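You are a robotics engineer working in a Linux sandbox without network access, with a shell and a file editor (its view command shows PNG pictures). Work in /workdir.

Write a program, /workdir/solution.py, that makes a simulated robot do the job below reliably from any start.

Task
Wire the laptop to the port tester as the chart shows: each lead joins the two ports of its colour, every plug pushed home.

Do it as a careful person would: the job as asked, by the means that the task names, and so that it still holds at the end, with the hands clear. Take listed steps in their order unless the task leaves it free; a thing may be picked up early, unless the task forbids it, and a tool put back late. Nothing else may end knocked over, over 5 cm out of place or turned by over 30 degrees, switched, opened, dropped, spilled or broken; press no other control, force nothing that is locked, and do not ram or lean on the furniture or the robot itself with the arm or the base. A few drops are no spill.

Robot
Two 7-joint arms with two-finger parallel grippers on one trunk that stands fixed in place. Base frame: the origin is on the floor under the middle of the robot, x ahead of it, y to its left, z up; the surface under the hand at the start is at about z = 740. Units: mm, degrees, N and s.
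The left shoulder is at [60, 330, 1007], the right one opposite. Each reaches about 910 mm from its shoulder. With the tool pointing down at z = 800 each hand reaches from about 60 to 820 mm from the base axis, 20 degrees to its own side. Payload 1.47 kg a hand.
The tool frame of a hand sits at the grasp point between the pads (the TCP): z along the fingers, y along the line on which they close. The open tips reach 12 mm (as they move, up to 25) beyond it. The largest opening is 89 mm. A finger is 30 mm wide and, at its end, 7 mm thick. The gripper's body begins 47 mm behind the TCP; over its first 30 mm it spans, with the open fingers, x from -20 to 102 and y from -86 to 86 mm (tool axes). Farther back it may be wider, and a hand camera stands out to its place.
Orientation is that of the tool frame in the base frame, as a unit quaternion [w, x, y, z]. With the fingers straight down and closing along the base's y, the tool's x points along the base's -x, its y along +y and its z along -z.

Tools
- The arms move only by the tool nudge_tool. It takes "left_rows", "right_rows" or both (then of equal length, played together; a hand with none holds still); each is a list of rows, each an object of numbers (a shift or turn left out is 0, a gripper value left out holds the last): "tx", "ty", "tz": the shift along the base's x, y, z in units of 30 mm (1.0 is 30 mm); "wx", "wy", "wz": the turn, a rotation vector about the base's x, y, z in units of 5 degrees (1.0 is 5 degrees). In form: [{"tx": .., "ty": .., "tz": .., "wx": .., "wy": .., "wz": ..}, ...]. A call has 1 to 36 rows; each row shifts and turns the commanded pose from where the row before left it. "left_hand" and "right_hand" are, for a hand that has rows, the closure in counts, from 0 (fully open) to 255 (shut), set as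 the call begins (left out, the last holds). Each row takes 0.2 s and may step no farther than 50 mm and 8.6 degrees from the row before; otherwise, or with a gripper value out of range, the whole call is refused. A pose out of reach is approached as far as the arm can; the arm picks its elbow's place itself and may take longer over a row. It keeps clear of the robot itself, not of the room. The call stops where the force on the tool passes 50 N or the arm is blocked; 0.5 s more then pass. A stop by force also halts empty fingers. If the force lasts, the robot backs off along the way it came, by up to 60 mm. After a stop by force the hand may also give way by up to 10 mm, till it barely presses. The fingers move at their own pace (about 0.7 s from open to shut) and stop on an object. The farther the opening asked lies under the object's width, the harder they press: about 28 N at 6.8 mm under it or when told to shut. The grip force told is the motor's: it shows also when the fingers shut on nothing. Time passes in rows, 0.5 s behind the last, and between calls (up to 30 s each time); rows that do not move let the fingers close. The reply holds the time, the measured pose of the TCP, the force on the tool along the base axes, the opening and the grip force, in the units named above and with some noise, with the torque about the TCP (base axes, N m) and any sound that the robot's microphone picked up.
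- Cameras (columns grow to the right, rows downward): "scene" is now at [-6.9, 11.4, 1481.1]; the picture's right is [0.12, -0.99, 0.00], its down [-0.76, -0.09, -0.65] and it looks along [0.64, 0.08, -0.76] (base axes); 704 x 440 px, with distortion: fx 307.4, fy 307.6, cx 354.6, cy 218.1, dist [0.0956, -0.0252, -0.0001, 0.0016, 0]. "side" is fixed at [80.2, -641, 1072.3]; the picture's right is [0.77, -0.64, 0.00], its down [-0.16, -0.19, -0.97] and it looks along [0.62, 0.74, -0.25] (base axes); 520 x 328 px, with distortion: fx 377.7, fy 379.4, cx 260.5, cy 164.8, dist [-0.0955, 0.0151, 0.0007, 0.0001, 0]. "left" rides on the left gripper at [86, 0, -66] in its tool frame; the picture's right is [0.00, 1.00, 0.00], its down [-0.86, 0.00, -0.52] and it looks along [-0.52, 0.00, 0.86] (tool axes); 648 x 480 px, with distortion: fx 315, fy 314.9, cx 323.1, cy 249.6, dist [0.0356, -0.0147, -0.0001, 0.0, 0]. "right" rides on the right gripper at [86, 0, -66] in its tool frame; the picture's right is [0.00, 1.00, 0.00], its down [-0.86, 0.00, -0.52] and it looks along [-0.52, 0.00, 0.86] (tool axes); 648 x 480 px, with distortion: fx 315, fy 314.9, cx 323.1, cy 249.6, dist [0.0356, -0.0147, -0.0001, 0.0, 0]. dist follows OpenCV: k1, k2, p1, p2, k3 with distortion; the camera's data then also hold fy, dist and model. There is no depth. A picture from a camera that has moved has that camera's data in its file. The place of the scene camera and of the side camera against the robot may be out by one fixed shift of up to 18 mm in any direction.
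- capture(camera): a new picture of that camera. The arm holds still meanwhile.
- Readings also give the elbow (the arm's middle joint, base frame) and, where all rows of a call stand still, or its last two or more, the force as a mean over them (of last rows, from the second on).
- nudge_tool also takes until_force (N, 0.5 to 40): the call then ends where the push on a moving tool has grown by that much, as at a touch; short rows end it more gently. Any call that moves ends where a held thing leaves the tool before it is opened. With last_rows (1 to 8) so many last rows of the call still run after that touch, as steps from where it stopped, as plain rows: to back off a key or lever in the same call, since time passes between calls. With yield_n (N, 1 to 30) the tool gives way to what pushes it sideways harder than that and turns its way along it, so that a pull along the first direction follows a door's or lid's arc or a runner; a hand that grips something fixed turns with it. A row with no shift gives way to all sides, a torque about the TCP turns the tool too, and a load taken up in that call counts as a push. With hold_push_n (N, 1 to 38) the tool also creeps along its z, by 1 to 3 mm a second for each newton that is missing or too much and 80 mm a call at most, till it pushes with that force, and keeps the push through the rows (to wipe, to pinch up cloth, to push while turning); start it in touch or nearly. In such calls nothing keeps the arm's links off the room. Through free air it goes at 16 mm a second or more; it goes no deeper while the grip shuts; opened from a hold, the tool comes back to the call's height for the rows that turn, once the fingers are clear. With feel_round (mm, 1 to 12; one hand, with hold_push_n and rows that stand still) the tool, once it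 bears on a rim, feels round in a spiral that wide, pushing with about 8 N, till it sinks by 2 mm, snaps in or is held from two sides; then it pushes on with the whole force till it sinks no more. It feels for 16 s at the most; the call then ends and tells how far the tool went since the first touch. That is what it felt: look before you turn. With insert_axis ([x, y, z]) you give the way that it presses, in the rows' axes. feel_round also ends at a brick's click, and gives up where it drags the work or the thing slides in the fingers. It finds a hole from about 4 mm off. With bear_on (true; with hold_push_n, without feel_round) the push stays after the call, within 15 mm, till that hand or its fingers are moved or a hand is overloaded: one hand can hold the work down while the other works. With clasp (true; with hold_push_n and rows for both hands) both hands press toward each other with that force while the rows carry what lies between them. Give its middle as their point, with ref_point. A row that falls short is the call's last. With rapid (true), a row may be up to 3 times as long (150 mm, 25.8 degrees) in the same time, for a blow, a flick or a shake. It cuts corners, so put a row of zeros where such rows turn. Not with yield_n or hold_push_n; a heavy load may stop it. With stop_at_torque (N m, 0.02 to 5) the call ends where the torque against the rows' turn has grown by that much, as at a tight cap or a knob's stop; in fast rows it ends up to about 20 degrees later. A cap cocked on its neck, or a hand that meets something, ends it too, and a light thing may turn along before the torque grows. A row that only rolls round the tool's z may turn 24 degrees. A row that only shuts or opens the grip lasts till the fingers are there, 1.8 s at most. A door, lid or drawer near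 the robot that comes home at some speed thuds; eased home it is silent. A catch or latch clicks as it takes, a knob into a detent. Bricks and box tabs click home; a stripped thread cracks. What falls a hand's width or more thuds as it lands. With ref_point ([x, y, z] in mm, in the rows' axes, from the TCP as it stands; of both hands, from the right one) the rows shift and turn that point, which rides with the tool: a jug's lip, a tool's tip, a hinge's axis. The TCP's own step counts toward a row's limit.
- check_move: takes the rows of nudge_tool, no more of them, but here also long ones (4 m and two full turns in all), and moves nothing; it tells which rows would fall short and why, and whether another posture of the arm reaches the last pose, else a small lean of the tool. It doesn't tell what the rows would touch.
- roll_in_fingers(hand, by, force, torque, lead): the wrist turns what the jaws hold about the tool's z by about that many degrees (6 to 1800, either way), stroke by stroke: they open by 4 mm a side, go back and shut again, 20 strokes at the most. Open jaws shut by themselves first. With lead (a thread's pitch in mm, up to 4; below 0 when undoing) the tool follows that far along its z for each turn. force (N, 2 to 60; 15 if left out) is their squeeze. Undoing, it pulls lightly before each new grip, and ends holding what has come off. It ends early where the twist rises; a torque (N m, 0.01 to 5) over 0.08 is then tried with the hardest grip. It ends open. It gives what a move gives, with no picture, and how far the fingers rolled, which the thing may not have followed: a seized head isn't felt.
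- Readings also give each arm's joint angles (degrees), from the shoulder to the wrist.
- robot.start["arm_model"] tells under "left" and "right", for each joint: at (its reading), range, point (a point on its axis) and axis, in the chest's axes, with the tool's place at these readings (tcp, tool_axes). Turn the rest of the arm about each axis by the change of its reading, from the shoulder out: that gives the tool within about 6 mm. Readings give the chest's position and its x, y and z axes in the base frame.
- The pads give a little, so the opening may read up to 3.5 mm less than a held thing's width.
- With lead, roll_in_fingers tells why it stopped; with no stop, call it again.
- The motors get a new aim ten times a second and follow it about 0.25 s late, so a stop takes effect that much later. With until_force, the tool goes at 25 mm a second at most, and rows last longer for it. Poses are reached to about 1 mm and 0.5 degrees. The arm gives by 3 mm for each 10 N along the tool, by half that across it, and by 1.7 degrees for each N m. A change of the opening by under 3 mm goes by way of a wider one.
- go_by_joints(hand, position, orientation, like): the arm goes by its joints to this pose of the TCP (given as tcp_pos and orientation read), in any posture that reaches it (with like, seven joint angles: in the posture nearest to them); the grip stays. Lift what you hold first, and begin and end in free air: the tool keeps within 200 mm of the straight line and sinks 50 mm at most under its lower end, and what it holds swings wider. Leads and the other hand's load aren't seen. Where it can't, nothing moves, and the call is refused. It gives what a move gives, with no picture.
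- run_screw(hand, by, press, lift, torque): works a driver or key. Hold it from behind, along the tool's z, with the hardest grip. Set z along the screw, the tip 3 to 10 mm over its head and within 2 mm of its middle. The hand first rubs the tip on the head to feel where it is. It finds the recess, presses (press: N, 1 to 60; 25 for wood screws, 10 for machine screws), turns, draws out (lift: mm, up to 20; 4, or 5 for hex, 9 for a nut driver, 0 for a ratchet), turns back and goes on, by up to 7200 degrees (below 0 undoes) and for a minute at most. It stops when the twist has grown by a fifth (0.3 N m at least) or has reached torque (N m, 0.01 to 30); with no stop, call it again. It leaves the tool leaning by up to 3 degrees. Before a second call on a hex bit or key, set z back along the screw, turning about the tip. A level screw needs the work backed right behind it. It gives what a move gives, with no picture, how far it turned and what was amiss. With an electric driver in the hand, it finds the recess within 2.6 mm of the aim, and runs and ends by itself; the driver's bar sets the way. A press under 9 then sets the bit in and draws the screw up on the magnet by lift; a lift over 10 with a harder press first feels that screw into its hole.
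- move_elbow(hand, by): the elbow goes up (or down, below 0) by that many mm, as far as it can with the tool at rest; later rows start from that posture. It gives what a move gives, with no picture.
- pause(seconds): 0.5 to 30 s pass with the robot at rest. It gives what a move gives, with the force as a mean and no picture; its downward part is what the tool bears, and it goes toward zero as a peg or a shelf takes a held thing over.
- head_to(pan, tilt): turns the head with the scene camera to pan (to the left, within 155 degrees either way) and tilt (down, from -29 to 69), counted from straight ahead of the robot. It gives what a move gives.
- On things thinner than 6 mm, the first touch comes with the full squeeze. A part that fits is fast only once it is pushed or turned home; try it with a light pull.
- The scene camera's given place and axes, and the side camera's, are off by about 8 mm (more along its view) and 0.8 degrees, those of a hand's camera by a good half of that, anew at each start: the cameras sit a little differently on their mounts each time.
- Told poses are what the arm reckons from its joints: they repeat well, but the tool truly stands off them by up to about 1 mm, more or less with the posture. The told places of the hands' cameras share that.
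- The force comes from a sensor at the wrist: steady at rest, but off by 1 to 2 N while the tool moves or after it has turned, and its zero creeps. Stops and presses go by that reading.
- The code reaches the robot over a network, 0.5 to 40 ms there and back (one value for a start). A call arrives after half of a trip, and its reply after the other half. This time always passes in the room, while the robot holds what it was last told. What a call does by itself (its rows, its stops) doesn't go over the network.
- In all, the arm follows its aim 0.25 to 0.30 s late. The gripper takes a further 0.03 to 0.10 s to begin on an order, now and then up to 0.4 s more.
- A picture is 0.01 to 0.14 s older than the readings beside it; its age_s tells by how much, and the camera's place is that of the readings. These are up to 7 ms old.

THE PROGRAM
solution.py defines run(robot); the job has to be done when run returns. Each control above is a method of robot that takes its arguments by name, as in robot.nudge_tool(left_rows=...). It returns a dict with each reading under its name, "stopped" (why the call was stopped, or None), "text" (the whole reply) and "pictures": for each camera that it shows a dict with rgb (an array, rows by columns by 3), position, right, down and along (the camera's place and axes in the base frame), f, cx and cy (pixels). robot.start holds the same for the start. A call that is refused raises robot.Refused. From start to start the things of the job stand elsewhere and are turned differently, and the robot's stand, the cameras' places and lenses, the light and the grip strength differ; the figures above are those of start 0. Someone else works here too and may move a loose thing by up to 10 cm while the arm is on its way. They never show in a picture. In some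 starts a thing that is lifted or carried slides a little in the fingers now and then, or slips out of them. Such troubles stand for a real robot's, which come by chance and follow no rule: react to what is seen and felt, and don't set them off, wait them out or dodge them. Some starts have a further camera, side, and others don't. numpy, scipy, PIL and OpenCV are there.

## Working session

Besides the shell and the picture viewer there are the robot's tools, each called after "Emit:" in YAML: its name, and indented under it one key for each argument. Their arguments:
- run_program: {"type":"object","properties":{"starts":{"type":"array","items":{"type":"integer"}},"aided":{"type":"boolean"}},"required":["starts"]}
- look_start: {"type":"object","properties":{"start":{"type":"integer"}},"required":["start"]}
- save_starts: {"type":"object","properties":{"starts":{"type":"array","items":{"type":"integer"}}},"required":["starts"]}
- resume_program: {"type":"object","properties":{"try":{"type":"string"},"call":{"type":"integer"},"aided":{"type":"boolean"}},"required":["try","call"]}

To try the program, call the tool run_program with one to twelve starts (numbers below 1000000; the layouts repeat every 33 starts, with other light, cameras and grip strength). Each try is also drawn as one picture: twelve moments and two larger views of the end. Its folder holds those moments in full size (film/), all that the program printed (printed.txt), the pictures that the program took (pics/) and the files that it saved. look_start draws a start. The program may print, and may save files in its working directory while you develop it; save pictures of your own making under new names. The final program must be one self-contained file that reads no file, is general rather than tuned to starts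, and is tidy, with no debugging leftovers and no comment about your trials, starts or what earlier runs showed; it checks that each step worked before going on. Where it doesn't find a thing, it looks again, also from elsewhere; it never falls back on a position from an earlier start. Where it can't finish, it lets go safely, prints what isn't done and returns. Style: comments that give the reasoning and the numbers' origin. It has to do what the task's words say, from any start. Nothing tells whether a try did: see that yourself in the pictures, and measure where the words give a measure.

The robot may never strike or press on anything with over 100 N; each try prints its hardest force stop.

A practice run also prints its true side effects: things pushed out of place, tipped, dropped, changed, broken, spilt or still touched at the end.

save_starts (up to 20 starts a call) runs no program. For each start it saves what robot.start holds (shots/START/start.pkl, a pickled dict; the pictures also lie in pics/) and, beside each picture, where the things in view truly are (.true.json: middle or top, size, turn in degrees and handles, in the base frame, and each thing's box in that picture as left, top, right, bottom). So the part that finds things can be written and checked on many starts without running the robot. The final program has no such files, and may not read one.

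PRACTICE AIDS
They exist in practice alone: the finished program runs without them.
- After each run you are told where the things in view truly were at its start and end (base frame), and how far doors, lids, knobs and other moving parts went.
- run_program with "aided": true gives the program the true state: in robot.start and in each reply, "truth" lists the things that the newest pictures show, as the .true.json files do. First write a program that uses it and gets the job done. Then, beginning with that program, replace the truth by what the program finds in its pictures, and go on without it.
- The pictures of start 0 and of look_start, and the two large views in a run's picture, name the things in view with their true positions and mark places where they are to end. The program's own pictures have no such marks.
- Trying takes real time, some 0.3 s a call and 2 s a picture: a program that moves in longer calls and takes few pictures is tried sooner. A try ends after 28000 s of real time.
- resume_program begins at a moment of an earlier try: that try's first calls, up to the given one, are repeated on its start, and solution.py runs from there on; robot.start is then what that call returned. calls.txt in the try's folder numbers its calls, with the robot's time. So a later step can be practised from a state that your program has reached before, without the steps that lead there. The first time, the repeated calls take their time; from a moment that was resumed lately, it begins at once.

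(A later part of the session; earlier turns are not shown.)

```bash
        for _ in range(ROUNDS):
            if self.doubtful or not any(map(self.next_row, KINDS)):
                self.inspect()
                settled = not self.doubtful
                for port in list(self.doubtful):
                    self.push_home(*port)
                if not any(map(self.next_row, KINDS)):
                    if settled:
                        return
                    continue
            self.survey(lookouts)
            arm, hold = self.choose()
            if hold is None or hold.port:  # before giving up or undoing anything, look from all sides
                if lookouts < len(LOOKOUTS):
                    self.survey(len(LOOKOUTS))
                    arm, hold = self.choose()
                if hold is None:
                    break
            try:
                done, lookouts = self.attempt(arm, hold), 1
            except Setback as setback:
                note("SETBACK", setback)
                done, lookouts = False, 2
                self.give_up(arm)
            self.misses = [miss for miss in self.misses + [hold] if not (done and miss.colour == hold.colour)]
        self.inspect()

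    def finish(self):
        """Clear the hands and say what isn't done."""
        for arm in self.arms:
            try:
                if arm.width is not None:
                    self.give_up(arm)
                self.park(arm)
            except self.body.robot.Refused as refusal:
                print(f"The {arm.name} hand can't be cleared: {refusal}")
        undone = [f"the {colour} plug {'may not be right home' if (row, colour) in self.home else 'is not'} in the {row}"
                  for colour in KINDS for row in ROWS if (row, colour) not in self.home or (row, colour) in self.doubtful]
        print("Not done: " + "; ".join(undone) if undone else "All seven leads are wired, every plug home.")


def run(robot):
    job = Job(robot)
    try:
        job.get_ready()
        job.work()
    except (Setback, robot.Refused) as trouble:
        print("Stopped:", trouble)
    job.finish()
E
cat > /tmp/e.py <<'E'
exec(open('/workdir/dev/sub.py').read())
sub('e','''    def slack(self, place):
        """How far from stretched the arm is with the fingers down at place (links from arm_model)."""
        offset = np.asarray(place, float) - self.shoulder
        return 648.0 - np.hypot(np.hypot(offset[..., 0], offset[..., 1]) - 76.0, offset[..., 2] + 247.0)

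    def within(self, place, margin=10.0):''','''    def slack(self, place, lean=0.0):
        """How far from stretched the arm is with the TCP at place, the fingers down or leaning along x.

        From arm_model: the wrist is 247 mm behind the TCP and 76 mm inward, and 648 mm from the shoulder at most.
        """
        offset = np.asarray(place, float) - 247.0 * tool_axes(0.0, lean)[:, 2] - self.shoulder
        return 648.0 - np.hypot(np.hypot(offset[..., 0], offset[..., 1]) - 76.0, offset[..., 2])

    def within(self, place, margin=10.0, lean=0.0):''')
sub('e','if self.slack(place + d * inward) > margin)','if self.slack(place + d * inward, lean) > margin)')
sub('e','''    def grip(self, opening):
        return self.shift(np.zeros(3), opening=opening, rest=1)
''','''    def open(self, opening):
        self.shift(np.zeros(3), opening=opening, rest=1)

    def shut(self):
        self.shift(np.zeros(3), opening=0, rest=2)
''')
sub('f','''# Where the fingers can take a lead: on a plug's body or, with plug None, on its cable.
Hold = namedtuple("Hold", "colour place heading plug cost")''','''# Where the fingers can take a lead: on a plug's body or, with plug None, on its cable.
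# port is the row that the plug sits in, if any.
Hold = namedtuple("Hold", "colour place heading plug cost port", defaults=(None,))''')
sub('f','''        room, holds = self.room(colour), []
        root = self.root(colour, points[:1])
''','''        room, root, holds = self.room(colour), self.root(colour), []
''')
s=open('/workdir/src/f_table.py').read(); a=s.index('    def root(')
s=s[:a]+'''    def root(self, colour):
        """The place from which a lead's free end comes: its anchor, or the middle of a loose lead.

        One that doesn't show is taken to lie under the loops, since nothing else hides it.
        """
        anchor = anchor_of(self.rig, self.home, colour)
        if anchor is not None:
            return anchor
        points = self.places[self.lead(colour) > 0]
        return points.mean(0) if len(points) else self.rig.at((-LOOP_REACH / 2, 0, 0))


'''
open('/workdir/src/f_table.py','w').write(s)
sub('z','_RESUME=None; _TRIES=24','''_RESUME=None; _DROP=0.0; _LEFT=[3]; _RNG=[None]
_play=Body.play
def _dplay(s,routes,**k):
    a=list(routes)[0]; r=routes[a]
    if _RNG[0] is None: _RNG[0]=np.random.default_rng(int(s.robot.start['pictures']['left']['rgb'].sum()))
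    if _DROP and _LEFT[0] and len(r)>4 and a.holding and _RNG[0].random()<_DROP*len(r)*(0.3 if 'until_force' in k else 1):
        _LEFT[0]-=1; n=_RNG[0].integers(2,len(r)-1)
        if _play(s,{a:r[:n]},**{x:y for x,y in k.items() if x!='rest'}):
            note('DROP',(a.place-_J[0].rig.origin).round())
            _play(s,{a:r[n-1:n]},opening=a.opening+12,rest=2); _play(s,{a:r[n-1:n]},opening=0,rest=1)
        return False
    return _play(s,routes,**k)
Body.play=_dplay''')
E
python /tmp/e.py; sh dev/mk.sh; sed -i "s/elif w\[1\]=='grasp': out\[-1\]+=' t%s w%s'%(w\[4\],w\[6\])/elif w[1]=='grasp': out[-1]+=' t%s w%s'%(w[4],w[6])+(' l%.0f'%float(w[-1]) if w[-2]=='lean' and float(w[-1]) else '')\n        elif w[1]=='inspect' and len(l)>14: out.append('INSPECT '+l[10:].strip())/; s/elif l.startswith('# cover'): out.append.*/elif l.startswith('# cover'): pass/" dev/br.py; grep -n "wound" src/*.py | head -20
```

```text
src/e_arm.py:42:        return self.wound(heading_of(self.aim_axes[:, 1]) - 90.0, self.aim, self.read("joint angles")[6])
src/e_arm.py:44:    def wound(self, heading, place, wrist=0.0):
src/e_arm.py:67:        """The wound heading, cut to what the last joint can do without the elbow swinging out."""
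src/e_arm.py:73:        heading = self.wound(heading, tips)
src/g_job.py:260:            arm.go((place, arm.bearable(arm.wound(hold.heading, hold.place), place)), opening=25, rest=1)
src/g_job.py:291:        heading = arm.wound(hold.heading, hold.place)
src/g_job.py:346:        headings = arm.wound(heading_of(places - root) + bends, places)
```

Emit:
run_program:
  starts: [122,124,126,127,128,129,130,132]

```text
start 122: the program ran to its end; ended at 758 s after 371 calls; force stops 0; side effects: none; picture: runs/024_start122/film.png
truly, at the start (base frame, mm): yellow lead middle [716.0, -209.0, 743.0]; yellow plug middle [858.0, -158.0, 746.0], turned -70.0 degrees; yellow plug middle [573.0, -262.0, 746.0], turned -70.0 degrees; blue lead middle [677.0, 477.0, 743.0]; blue plug middle [831.0, 482.0, 746.0], turned -87.0 degrees; blue plug middle [524.0, 468.0, 746.0], turned -87.0 degrees; purple lead middle [600.0, 344.0, 743.0]; purple plug middle [751.0, 346.0, 745.0], turned -88.0 degrees; purple plug middle [449.0, 338.0, 745.0], turned -88.0 degrees; red lead middle [597.0, -285.0, 743.0]; red plug middle [747.0, -267.0, 745.0], turned -83.0 degrees; red plug middle [446.0, -303.0, 745.0], turned -83.0 degrees; white lead middle [598.0, 448.0, 743.0]; white plug middle [749.0, 452.0, 745.0], turned -89.0 degrees; white plug middle [446.0, 447.0, 745.0], turned -89.0 degrees; orange lead middle [606.0, -146.0, 743.0]
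truly, at the end (base frame, mm): yellow lead middle [562.0, 219.0, 772.0]; yellow plug middle [597.0, 173.0, 766.0], turned -90.0 degrees; yellow plug middle [677.0, 236.0, 806.0], turned 90.0 degrees; blue lead middle [565.0, 150.0, 768.0]; blue plug middle [598.0, 89.0, 766.0], turned -90.0 degrees; blue plug middle [678.0, 194.0, 805.0], turned 90.0 degrees; purple lead middle [569.0, 202.0, 797.0]; purple plug middle [676.0, 152.0, 806.0], turned -90.0 degrees; purple plug middle [596.0, 215.0, 766.0], turned 90.0 degrees; red lead middle [564.0, 69.0, 775.0]; red plug middle [676.0, 110.0, 806.0], turned -90.0 degrees; red plug middle [596.0, 5.0, 766.0], turned 90.0 degrees; white lead middle [565.0, 82.0, 768.0]; white plug middle [676.0, 68.0, 806.0], turned -90.0 degrees; white plug middle [596.0, 131.0, 765.0], turned 90.0 degrees; orange lead middle [563.0, 10.0, 771.0]
All seven leads are wired, every plug home.

start 124: the program ran to its end; ended at 780 s after 377 calls; force stops 0; side effects: none; picture: runs/024_start124/film.png
truly, at the start (base frame, mm): yellow lead middle [619.0, -380.0, 743.0]; yellow plug middle [768.0, -407.0, 746.0], turned -100.0 degrees; yellow plug middle [470.0, -353.0, 746.0], turned -100.0 degrees; blue lead middle [668.0, 307.0, 743.0]; blue plug middle [818.0, 276.0, 747.0], turned -100.0 degrees; blue plug middle [517.0, 336.0, 746.0], turned -101.0 degrees; purple lead middle [674.0, 144.0, 743.0]; purple plug middle [825.0, 136.0, 745.0], turned -92.0 degrees; purple plug middle [522.0, 147.0, 745.0], turned -92.0 degrees; red lead middle [690.0, -479.0, 743.0]; red plug middle [838.0, -446.0, 745.0], turned -77.0 degrees; red plug middle [543.0, -513.0, 745.0], turned -77.0 degrees; white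 lead middle [739.0, 280.0, 743.0]; white plug middle [889.0, 298.0, 745.0], turned -84.0 degrees; white plug middle [588.0, 265.0, 745.0], turned -84.0 degrees; orange lead middle [591.0, -297.0, 743.0]
truly, at the end (base frame, mm): yellow lead middle [564.0, 18.0, 768.0]; yellow plug middle [597.0, -27.0, 766.0], turned -90.0 degrees; yellow plug middle [677.0, 36.0, 806.0], turned 90.0 degrees; blue lead middle [566.0, -50.0, 769.0]; blue plug middle [598.0, -111.0, 766.0], turned -90.0 degrees; blue plug middle [679.0, -6.0, 806.0], turned 90.0 degrees; purple lead middle [569.0, 2.0, 796.0]; purple plug middle [676.0, -48.0, 807.0], turned -90.0 degrees; purple plug middle [596.0, 15.0, 766.0], turned 90.0 degrees; red lead middle [568.0, -124.0, 771.0]; red plug middle [676.0, -90.0, 806.0], turned -90.0 degrees; red plug middle [596.0, -195.0, 766.0], turned 90.0 degrees; white lead middle [566.0, -114.0, 770.0]; white plug middle [676.0, -132.0, 806.0], turned -90.0 degrees; white plug middle [596.0, -69.0, 767.0], turned 90.0 degrees; orange lead middle [565.0, -217.0, 792.0]
All seven leads are wired, every plug home.

start 126: the program ran to its end; ended at 790 s after 389 calls; force stops 0; side effects: none; picture: runs/024_start126/film.png
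truly, at the start (base frame, mm): yellow lead middle [740.0, -278.0, 743.0]; yellow plug middle [890.0, -261.0, 746.0], turned -84.0 degrees; yellow plug middle [589.0, -295.0, 746.0], turned -84.0 degrees; blue lead middle [704.0, 444.0, 743.0]; blue plug middle [858.0, 445.0, 746.0], turned -89.0 degrees; blue plug middle [551.0, 440.0, 746.0], turned -89.0 degrees; purple lead middle [620.0, 165.0, 743.0]; purple plug middle [766.0, 206.0, 745.0], turned -75.0 degrees; purple plug middle [478.0, 113.0, 745.0], turned -70.0 degrees; red lead middle [644.0, -315.0, 743.0]; red plug middle [795.0, -314.0, 745.0], turned -92.0 degrees; red plug middle [493.0, -328.0, 745.0], turned -82.0 degrees; white lead middle [690.0, 378.0, 743.0]; white plug middle [840.0, 395.0, 745.0], turned -84.0 degrees; white plug middle [539.0, 363.0, 745.0], turned -84.0 degrees; orange lead middle [705.0, -192.0, 743.0]
truly, at the end (base frame, mm): yellow lead middle [590.0, 68.0, 788.0]; yellow plug middle [596.0, 72.0, 767.0], turned -87.0 degrees; yellow plug middle [677.0, 135.0, 806.0], turned 91.0 degrees; blue lead middle [574.0, 62.0, 774.0]; blue plug middle [598.0, -11.0, 766.0], turned -91.0 degrees; blue plug middle [678.0, 94.0, 806.0], turned 90.0 degrees; purple lead middle [564.0, 71.0, 767.0]; purple plug middle [676.0, 52.0, 806.0], turned -90.0 degrees; purple plug middle [597.0, 115.0, 766.0], turned 90.0 degrees; red lead middle [564.0, -45.0, 792.0]; red plug middle [677.0, 10.0, 806.0], turned -90.0 degrees; red plug middle [596.0, -95.0, 766.0], turned 90.0 degrees; white lead middle [573.0, 22.0, 775.0]; white plug middle [677.0, -32.0, 806.0], turned -90.0 degrees; white plug middle [597.0, 31.0, 766.0], turned 90.0 degrees; orange lead middle [568.0, -124.0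, 792.0]
All seven leads are wired, every plug home.

start 127: the program ran to its end; ended at 765 s after 385 calls; force stops 0; side effects: none; picture: runs/024_start127/film.png
truly, at the start (base frame, mm): yellow lead middle [704.0, -324.0, 743.0]; yellow plug middle [849.0, -368.0, 746.0], turned -107.0 degrees; yellow plug middle [559.0, -281.0, 746.0], turned -107.0 degrees; blue lead middle [689.0, 415.0, 743.0]; blue plug middle [837.0, 373.0, 746.0], turned -105.0 degrees; blue plug middle [541.0, 454.0, 746.0], turned -105.0 degrees; purple lead middle [617.0, 242.0, 743.0]; purple plug middle [769.0, 249.0, 745.0], turned -87.0 degrees; purple plug middle [466.0, 231.0, 745.0], turned -87.0 degrees; red lead middle [610.0, -358.0, 743.0]; red plug middle [753.0, -410.0, 745.0], turned -110.0 degrees; red plug middle [468.0, -307.0, 745.0], turned -110.0 degrees; white lead middle [596.0, 335.0, 743.0]; white plug middle [746.0, 354.0, 745.0], turned -83.0 degrees; white plug middle [445.0, 318.0, 745.0], turned -83.0 degrees; orange lead middle [705.0, -264.0, 743.0]
truly, at the end (base frame, mm): yellow lead middle [589.0, 67.0, 788.0]; yellow plug middle [597.0, 73.0, 766.0], turned -90.0 degrees; yellow plug middle [676.0, 135.0, 807.0], turned 93.0 degrees; blue lead middle [571.0, 56.0, 767.0]; blue plug middle [598.0, -11.0, 766.0], turned -90.0 degrees; blue plug middle [678.0, 94.0, 806.0], turned 90.0 degrees; purple lead middle [563.0, 72.0, 769.0]; purple plug middle [677.0, 52.0, 806.0], turned -90.0 degrees; purple plug middle [596.0, 115.0, 766.0], turned 90.0 degrees; red lead middle [579.0, -15.0, 778.0]; red plug middle [676.0, 10.0, 806.0], turned -90.0 degrees; red plug middle [596.0, -95.0, 766.0], turned 89.0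 degrees; white lead middle [570.0, 17.0, 775.0]; white plug middle [676.0, -32.0, 806.0], turned -90.0 degrees; white plug middle [596.0, 31.0, 766.0], turned 90.0 degrees; orange lead middle [571.0, -124.0, 782.0]
All seven leads are wired, every plug home.

start 128: the program ran to its end; ended at 749 s after 373 calls; force stops 0; side effects: none; picture: runs/024_start128/film.png
truly, at the start (base frame, mm): yellow lead middle [591.0, -224.0, 743.0]; yellow plug middle [735.0, -269.0, 746.0], turned -105.0 degrees; yellow plug middle [450.0, -168.0, 746.0], turned -115.0 degrees; blue lead middle [705.0, 381.0, 744.0]; blue plug middle [851.0, 335.0, 746.0], turned -109.0 degrees; blue plug middle [555.0, 401.0, 746.0], turned -92.0 degrees; purple lead middle [631.0, 194.0, 743.0]; purple plug middle [783.0, 192.0, 745.0], turned -90.0 degrees; purple plug middle [480.0, 192.0, 745.0], turned -90.0 degrees; red lead middle [631.0, -387.0, 743.0]; red plug middle [782.0, -406.0, 745.0], turned -97.0 degrees; red plug middle [481.0, -369.0, 745.0], turned -97.0 degrees; white lead middle [717.0, 367.0, 743.0]; white plug middle [866.0, 386.0, 745.0], turned -89.0 degrees; white plug middle [567.0, 355.0, 745.0], turned -93.0 degrees; orange lead middle [670.0, -285.0, 743.0]
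truly, at the end (base frame, mm): yellow lead middle [564.0, 117.0, 768.0]; yellow plug middle [596.0, 73.0, 767.0], turned -91.0 degrees; yellow plug middle [677.0, 136.0, 806.0], turned 90.0 degrees; blue lead middle [566.0, 51.0, 769.0]; blue plug middle [598.0, -11.0, 766.0], turned -90.0 degrees; blue plug middle [678.0, 94.0, 806.0], turned 90.0 degrees; purple lead middle [561.0, 74.0, 774.0]; purple plug middle [676.0, 52.0, 806.0], turned -90.0 degrees; purple plug middle [596.0, 115.0, 766.0], turned 90.0 degrees; red lead middle [569.0, -21.0, 772.0]; red plug middle [676.0, 10.0, 806.0], turned -90.0 degrees; red plug middle [597.0, -95.0, 766.0], turned 90.0 degrees; white lead middle [567.0, -17.0, 767.0]; white plug middle [676.0, -32.0, 807.0], turned -89.0 degrees; white plug middle [596.0, 31.0, 766.0], turned 90.0 degrees; orange lead middle [569.0, -121.0, 782.0]
All seven leads are wired, every plug home.

start 129: the program ran to its end; ended at 1079 s after 541 calls; force stops 0; side effects: none; picture: runs/024_start129/film.png
truly, at the start (base frame, mm): yellow lead middle [695.0, -360.0, 743.0]; yellow plug middle [846.0, -353.0, 746.0], turned -88.0 degrees; yellow plug middle [543.0, -367.0, 746.0], turned -88.0 degrees; blue lead middle [696.0, 298.0, 743.0]; blue plug middle [846.0, 328.0, 746.0], turned -78.0 degrees; blue plug middle [546.0, 264.0, 746.0], turned -78.0 degrees; purple lead middle [621.0, 82.0, 743.0]; purple plug middle [763.0, 135.0, 745.0], turned -69.0 degrees; purple plug middle [480.0, 26.0, 745.0], turned -69.0 degrees; red lead middle [591.0, -506.0, 743.0]; red plug middle [742.0, -513.0, 745.0], turned -93.0 degrees; red plug middle [440.0, -500.0, 745.0], turned -93.0 degrees; white lead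 middle [629.0, 245.0, 743.0]; white plug middle [780.0, 248.0, 745.0], turned -89.0 degrees; white plug middle [477.0, 244.0, 745.0], turned -89.0 degrees; orange lead middle [610.0, -271.0, 743.0]
truly, at the end (base frame, mm): yellow lead middle [562.0, 19.0, 772.0]; yellow plug middle [597.0, -27.0, 766.0], turned -90.0 degrees; yellow plug middle [677.0, 36.0, 806.0], turned 90.0 degrees; blue lead middle [570.0, -54.0, 767.0]; blue plug middle [598.0, -111.0, 766.0], turned -90.0 degrees; blue plug middle [678.0, -6.0, 806.0], turned 90.0 degrees; purple lead middle [569.0, 2.0, 797.0]; purple plug middle [676.0, -48.0, 806.0], turned -90.0 degrees; purple plug middle [596.0, 15.0, 767.0], turned 90.0 degrees; red lead middle [577.0, -128.0, 781.0]; red plug middle [676.0, -90.0, 805.0], turned 89.0 degrees; red plug middle [595.0, -197.0, 765.0], turned 95.0 degrees; white lead middle [566.0, -113.0, 769.0]; white plug middle [676.0, -132.0, 806.0], turned -90.0 degrees; white plug middle [596.0, -69.0, 766.0], turned 90.0 degrees; orange lead middle [568.0, -223.0, 782.0]
All seven leads are wired, every plug home.

start 130: the program ran to its end; ended at 798 s after 406 calls; force stops 0; side effects: none; picture: runs/024_start130/film.png
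truly, at the start (base frame, mm): yellow lead middle [652.0, -285.0, 743.0]; yellow plug middle [803.0, -278.0, 746.0], turned -87.0 degrees; yellow plug middle [500.0, -293.0, 746.0], turned -87.0 degrees; blue lead middle [675.0, 453.0, 743.0]; blue plug middle [829.0, 457.0, 746.0], turned -88.0 degrees; blue plug middle [522.0, 447.0, 746.0], turned -88.0 degrees; purple lead middle [625.0, 229.0, 743.0]; purple plug middle [776.0, 216.0, 745.0], turned -94.0 degrees; purple plug middle [474.0, 239.0, 745.0], turned -94.0 degrees; red lead middle [668.0, -353.0, 743.0]; red plug middle [817.0, -323.0, 745.0], turned -79.0 degrees; red plug middle [520.0, -384.0, 745.0], turned -79.0 degrees; white lead middle [610.0, 329.0, 743.0]; white plug middle [760.0, 312.0, 745.0], turned -97.0 degrees; white plug middle [459.0, 349.0, 745.0], turned -97.0 degrees; orange lead middle [748.0, -253.0, 743.0]
truly, at the end (base frame, mm): yellow lead middle [589.0, 68.0, 784.0]; yellow plug middle [597.0, 73.0, 766.0], turned -90.0 degrees; yellow plug middle [677.0, 136.0, 806.0], turned 91.0 degrees; blue lead middle [571.0, 56.0, 767.0]; blue plug middle [598.0, -11.0, 766.0], turned -90.0 degrees; blue plug middle [678.0, 94.0, 806.0], turned 90.0 degrees; purple lead middle [563.0, 72.0, 768.0]; purple plug middle [676.0, 52.0, 806.0], turned -90.0 degrees; purple plug middle [596.0, 115.0, 766.0], turned 90.0 degrees; red lead middle [568.0, -22.0, 771.0]; red plug middle [676.0, 10.0, 806.0], turned -90.0 degrees; red plug middle [596.0, -95.0, 766.0], turned 90.0 degrees; white lead middle [563.0, -18.0, 773.0]; white plug middle [676.0, -32.0, 806.0], turned -90.0 degrees; white plug middle [596.0, 31.0, 766.0], turned 90.0 degrees; orange lead middle [562.0, -89.0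, 775.0]
All seven leads are wired, every plug home.

start 132: the program ran to its end; ended at 820 s after 397 calls; force stops 0; side effects: none; picture: runs/024_start132/film.png
truly, at the start (base frame, mm): yellow lead middle [595.0, -233.0, 744.0]; yellow plug middle [744.0, -203.0, 747.0], turned -78.0 degrees; yellow plug middle [446.0, -263.0, 746.0], turned -79.0 degrees; blue lead middle [729.0, 453.0, 744.0]; blue plug middle [879.0, 422.0, 746.0], turned -101.0 degrees; blue plug middle [578.0, 482.0, 746.0], turned -101.0 degrees; purple lead middle [605.0, 289.0, 743.0]; purple plug middle [752.0, 256.0, 745.0], turned -102.0 degrees; purple plug middle [456.0, 320.0, 745.0], turned -102.0 degrees; red lead middle [685.0, -280.0, 744.0]; red plug middle [821.0, -215.0, 746.0], turned -64.0 degrees; red plug middle [548.0, -346.0, 745.0], turned -64.0 degrees; white lead middle [729.0, 427.0, 743.0]; white plug middle [869.0, 485.0, 745.0], turned -68.0 degrees; white plug middle [588.0, 373.0, 745.0], turned -68.0 degrees; orange lead middle [685.0, -211.0, 742.0]
truly, at the end (base frame, mm): yellow lead middle [563.0, 170.0, 770.0]; yellow plug middle [597.0, 123.0, 766.0], turned -90.0 degrees; yellow plug middle [676.0, 186.0, 807.0], turned 90.0 degrees; blue lead middle [565.0, 100.0, 769.0]; blue plug middle [599.0, 39.0, 766.0], turned -90.0 degrees; blue plug middle [678.0, 144.0, 806.0], turned 90.0 degrees; purple lead middle [569.0, 152.0, 796.0]; purple plug middle [676.0, 102.0, 806.0], turned -90.0 degrees; purple plug middle [596.0, 165.0, 766.0], turned 90.0 degrees; red lead middle [565.0, 21.0, 776.0]; red plug middle [676.0, 60.0, 807.0], turned -90.0 degrees; red plug middle [596.0, -45.0, 766.0], turned 90.0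 degrees; white lead middle [565.0, 32.0, 768.0]; white plug middle [677.0, 18.0, 806.0], turned -90.0 degrees; white plug middle [597.0, 81.0, 766.0], turned 90.0 degrees; orange lead middle [574.0, -81.0, 782.0]
All seven leads are wired, every plug home.
```

```bash
cd /workdir && ls && wc -l src/* && python dev/br.py '024_*' | sed -E 's/ \| ok [lr] [a-z]+ [LT]/./g' | cut -c1-3000
```

```text
dev
pics
runs
shots
solution.py
src
start0
view
   99 src/a_head.py
   92 src/b_view.py
  129 src/c_rig.py
  266 src/d_plug.py
  181 src/e_arm.py
  224 src/f_table.py
  668 src/g_job.py
   53 src/z_debug.py
 1712 total
== 024_start122
..
p28 c87 r yellow L z0.0 r-0/0 q0.97 t0.4 w12.0 SETDOWN..
p42 c146 l blue L z1.0 r1/1 q0.95 t-0.89 w15.2 lay29 h(-1.6,-7)MOVED in5 s2.0.........
== 024_start124

p18 c43 r yellow L z0.0 r-1/-0 q0.98 t0.02 w11.8 l4 lay4 h(1.6,4)MOVED in3 s-2.4....
p43 c155 l red L z0.3 r-2/2 q0.86 t-0.37 w15.9 l12 h(4.4,19)MOVED in3 JAM 17 45.67 JAM 30 45.87 in15 s-5.7.
p53 c202 r orange L z0.2 r-1/-1 q0.94 t-0.08 w13.3 h(1.8,4)MOVED in3 s-1.2
p58 c222 l green L z0.5 r-0/0 q1.00 t-0.78 w10.7 SETDOWN......
== 024_start126
......
p48 c174 l green L z0.3 r-1/0 q0.99 t-0.29 w10.8 SETDOWN......
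p82 c322 r yellow L z0.1 r-0/0 q0.98 t-0.25 w12.0 SETDOWN..
== 024_start127
......
p48 c173 l green L z0.6 r-1/0 q0.99 t-0.66 w10.8 SETDOWN......
p82 c319 r yellow L z0.0 r-2/-0 q0.99 t0.1 w12.1 SETDOWN.
p91 c358 l yellow T z0.0 r-1/-0 q0.96 t-0.0 w12.1 h(2.0,2)MOVED in4 s-1.0
== 024_start128
............
p78 c306 l green L z0.4 r0/0 q1.00 t-0.56 w10.8 SETDOWN..
== 024_start129
.......
p53 c199 r red L z0.0 r0/-0 q0.94 t-0.4 w16.0 SETDOWN
p57 c215 l red L CABLE t0.1 w2.8 SETDOWN
p61 c231 l red L CABLE t-0.3 w2.8 SETDOWN
p65 c246 l red L z3.2 r0/90 q0.97 t-0.46 w9.9 l12 SETDOWN
p69 c262 l red L CABLE GONE
p75 c275 l red L CABLE t0.0 w3.2 SETDOWN
p81 c294 l red L z0.7 r5/1 q0.91 t-0.17 w16.0 l12 h(1.4,1)MOVED in3 JAM 17 51.37 s-0.5..
p96 c360 l green L z0.4 r-2/0 q0.99 t-0.63 w10.8 SETDOWN.
p105 c399 r green T z0.0 r0/0 q1.00 t-0.0 w10.8 h(0.6,18)MOVED HELD it doesn't go in SETDOWN
p110 c418 l green T z0.0 r-6/-0 q1.00 t-0.08 w10.8 l4 SETDOWN
p114 c435 l green T z0.0 r-10/-0 q1.00 t-0.33 w10.8 l-6 SETDOWN
p118 c451 l green T z0.8 r-1/0 q1.00 t-0.18 w10.8 l4 h(0.0,17)MOVED in-1 in14 s-2.4
p123 c473 l purple T z0.0 r-2/-0 q0.99 t-0.2 w20.0 SETDOWN..
== 024_start130
....
p38 c130 l green L z0.7 r1/0 q1.00 t-0.85 w10.8 SETDOWN
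p42 c146 r green L z0.1 r-3/0 q1.00 t-0.05 w10.8 lay29 h(1.4,3)MOVED in11 s-4.2.
p52 c189 l white T z0.0 r0/-2 q1.00 t-0.1 w16.0 lay23 h(1.6,-0)MOVED in4 s-1.0.
p64 c236 r orange T z0.0 r-1/1 q0.94 t0.3 w13.2 lay25 h(1.4,2)MOVED in4 s-1.6..
p79 c304 r purple L z0.0 r1/1 q0.98 t0.02 w20.0 l4 SETDOWN.
p88 c340 r yellow L z0.0 r-0/0 q0.98 t0.2 w11.6 SETDOWN..
== 024_start132

p18 c43 l yellow L z0.0 r-4/0 q0.89 t0.5 w11.6 lay1 h(1.8,7)MOVED in2 in13 s-3.3
p23 c67 r yellow T z0.0 r-20/0 q0.75 z0.0 r-20/0 q0.95 t-4.31 w10.9 l-20 h(0.8,0) SLIP@c85 in2 NOSNAP SETBACK lost at the port
INSPECT {('tester', 'yellow'): None}............
p97 c369 l green T z0.5 r0/-0 q0.99 t-0.31 w10.9 h(1.4,-0)MOVED in-1 in14 s-1.5
```

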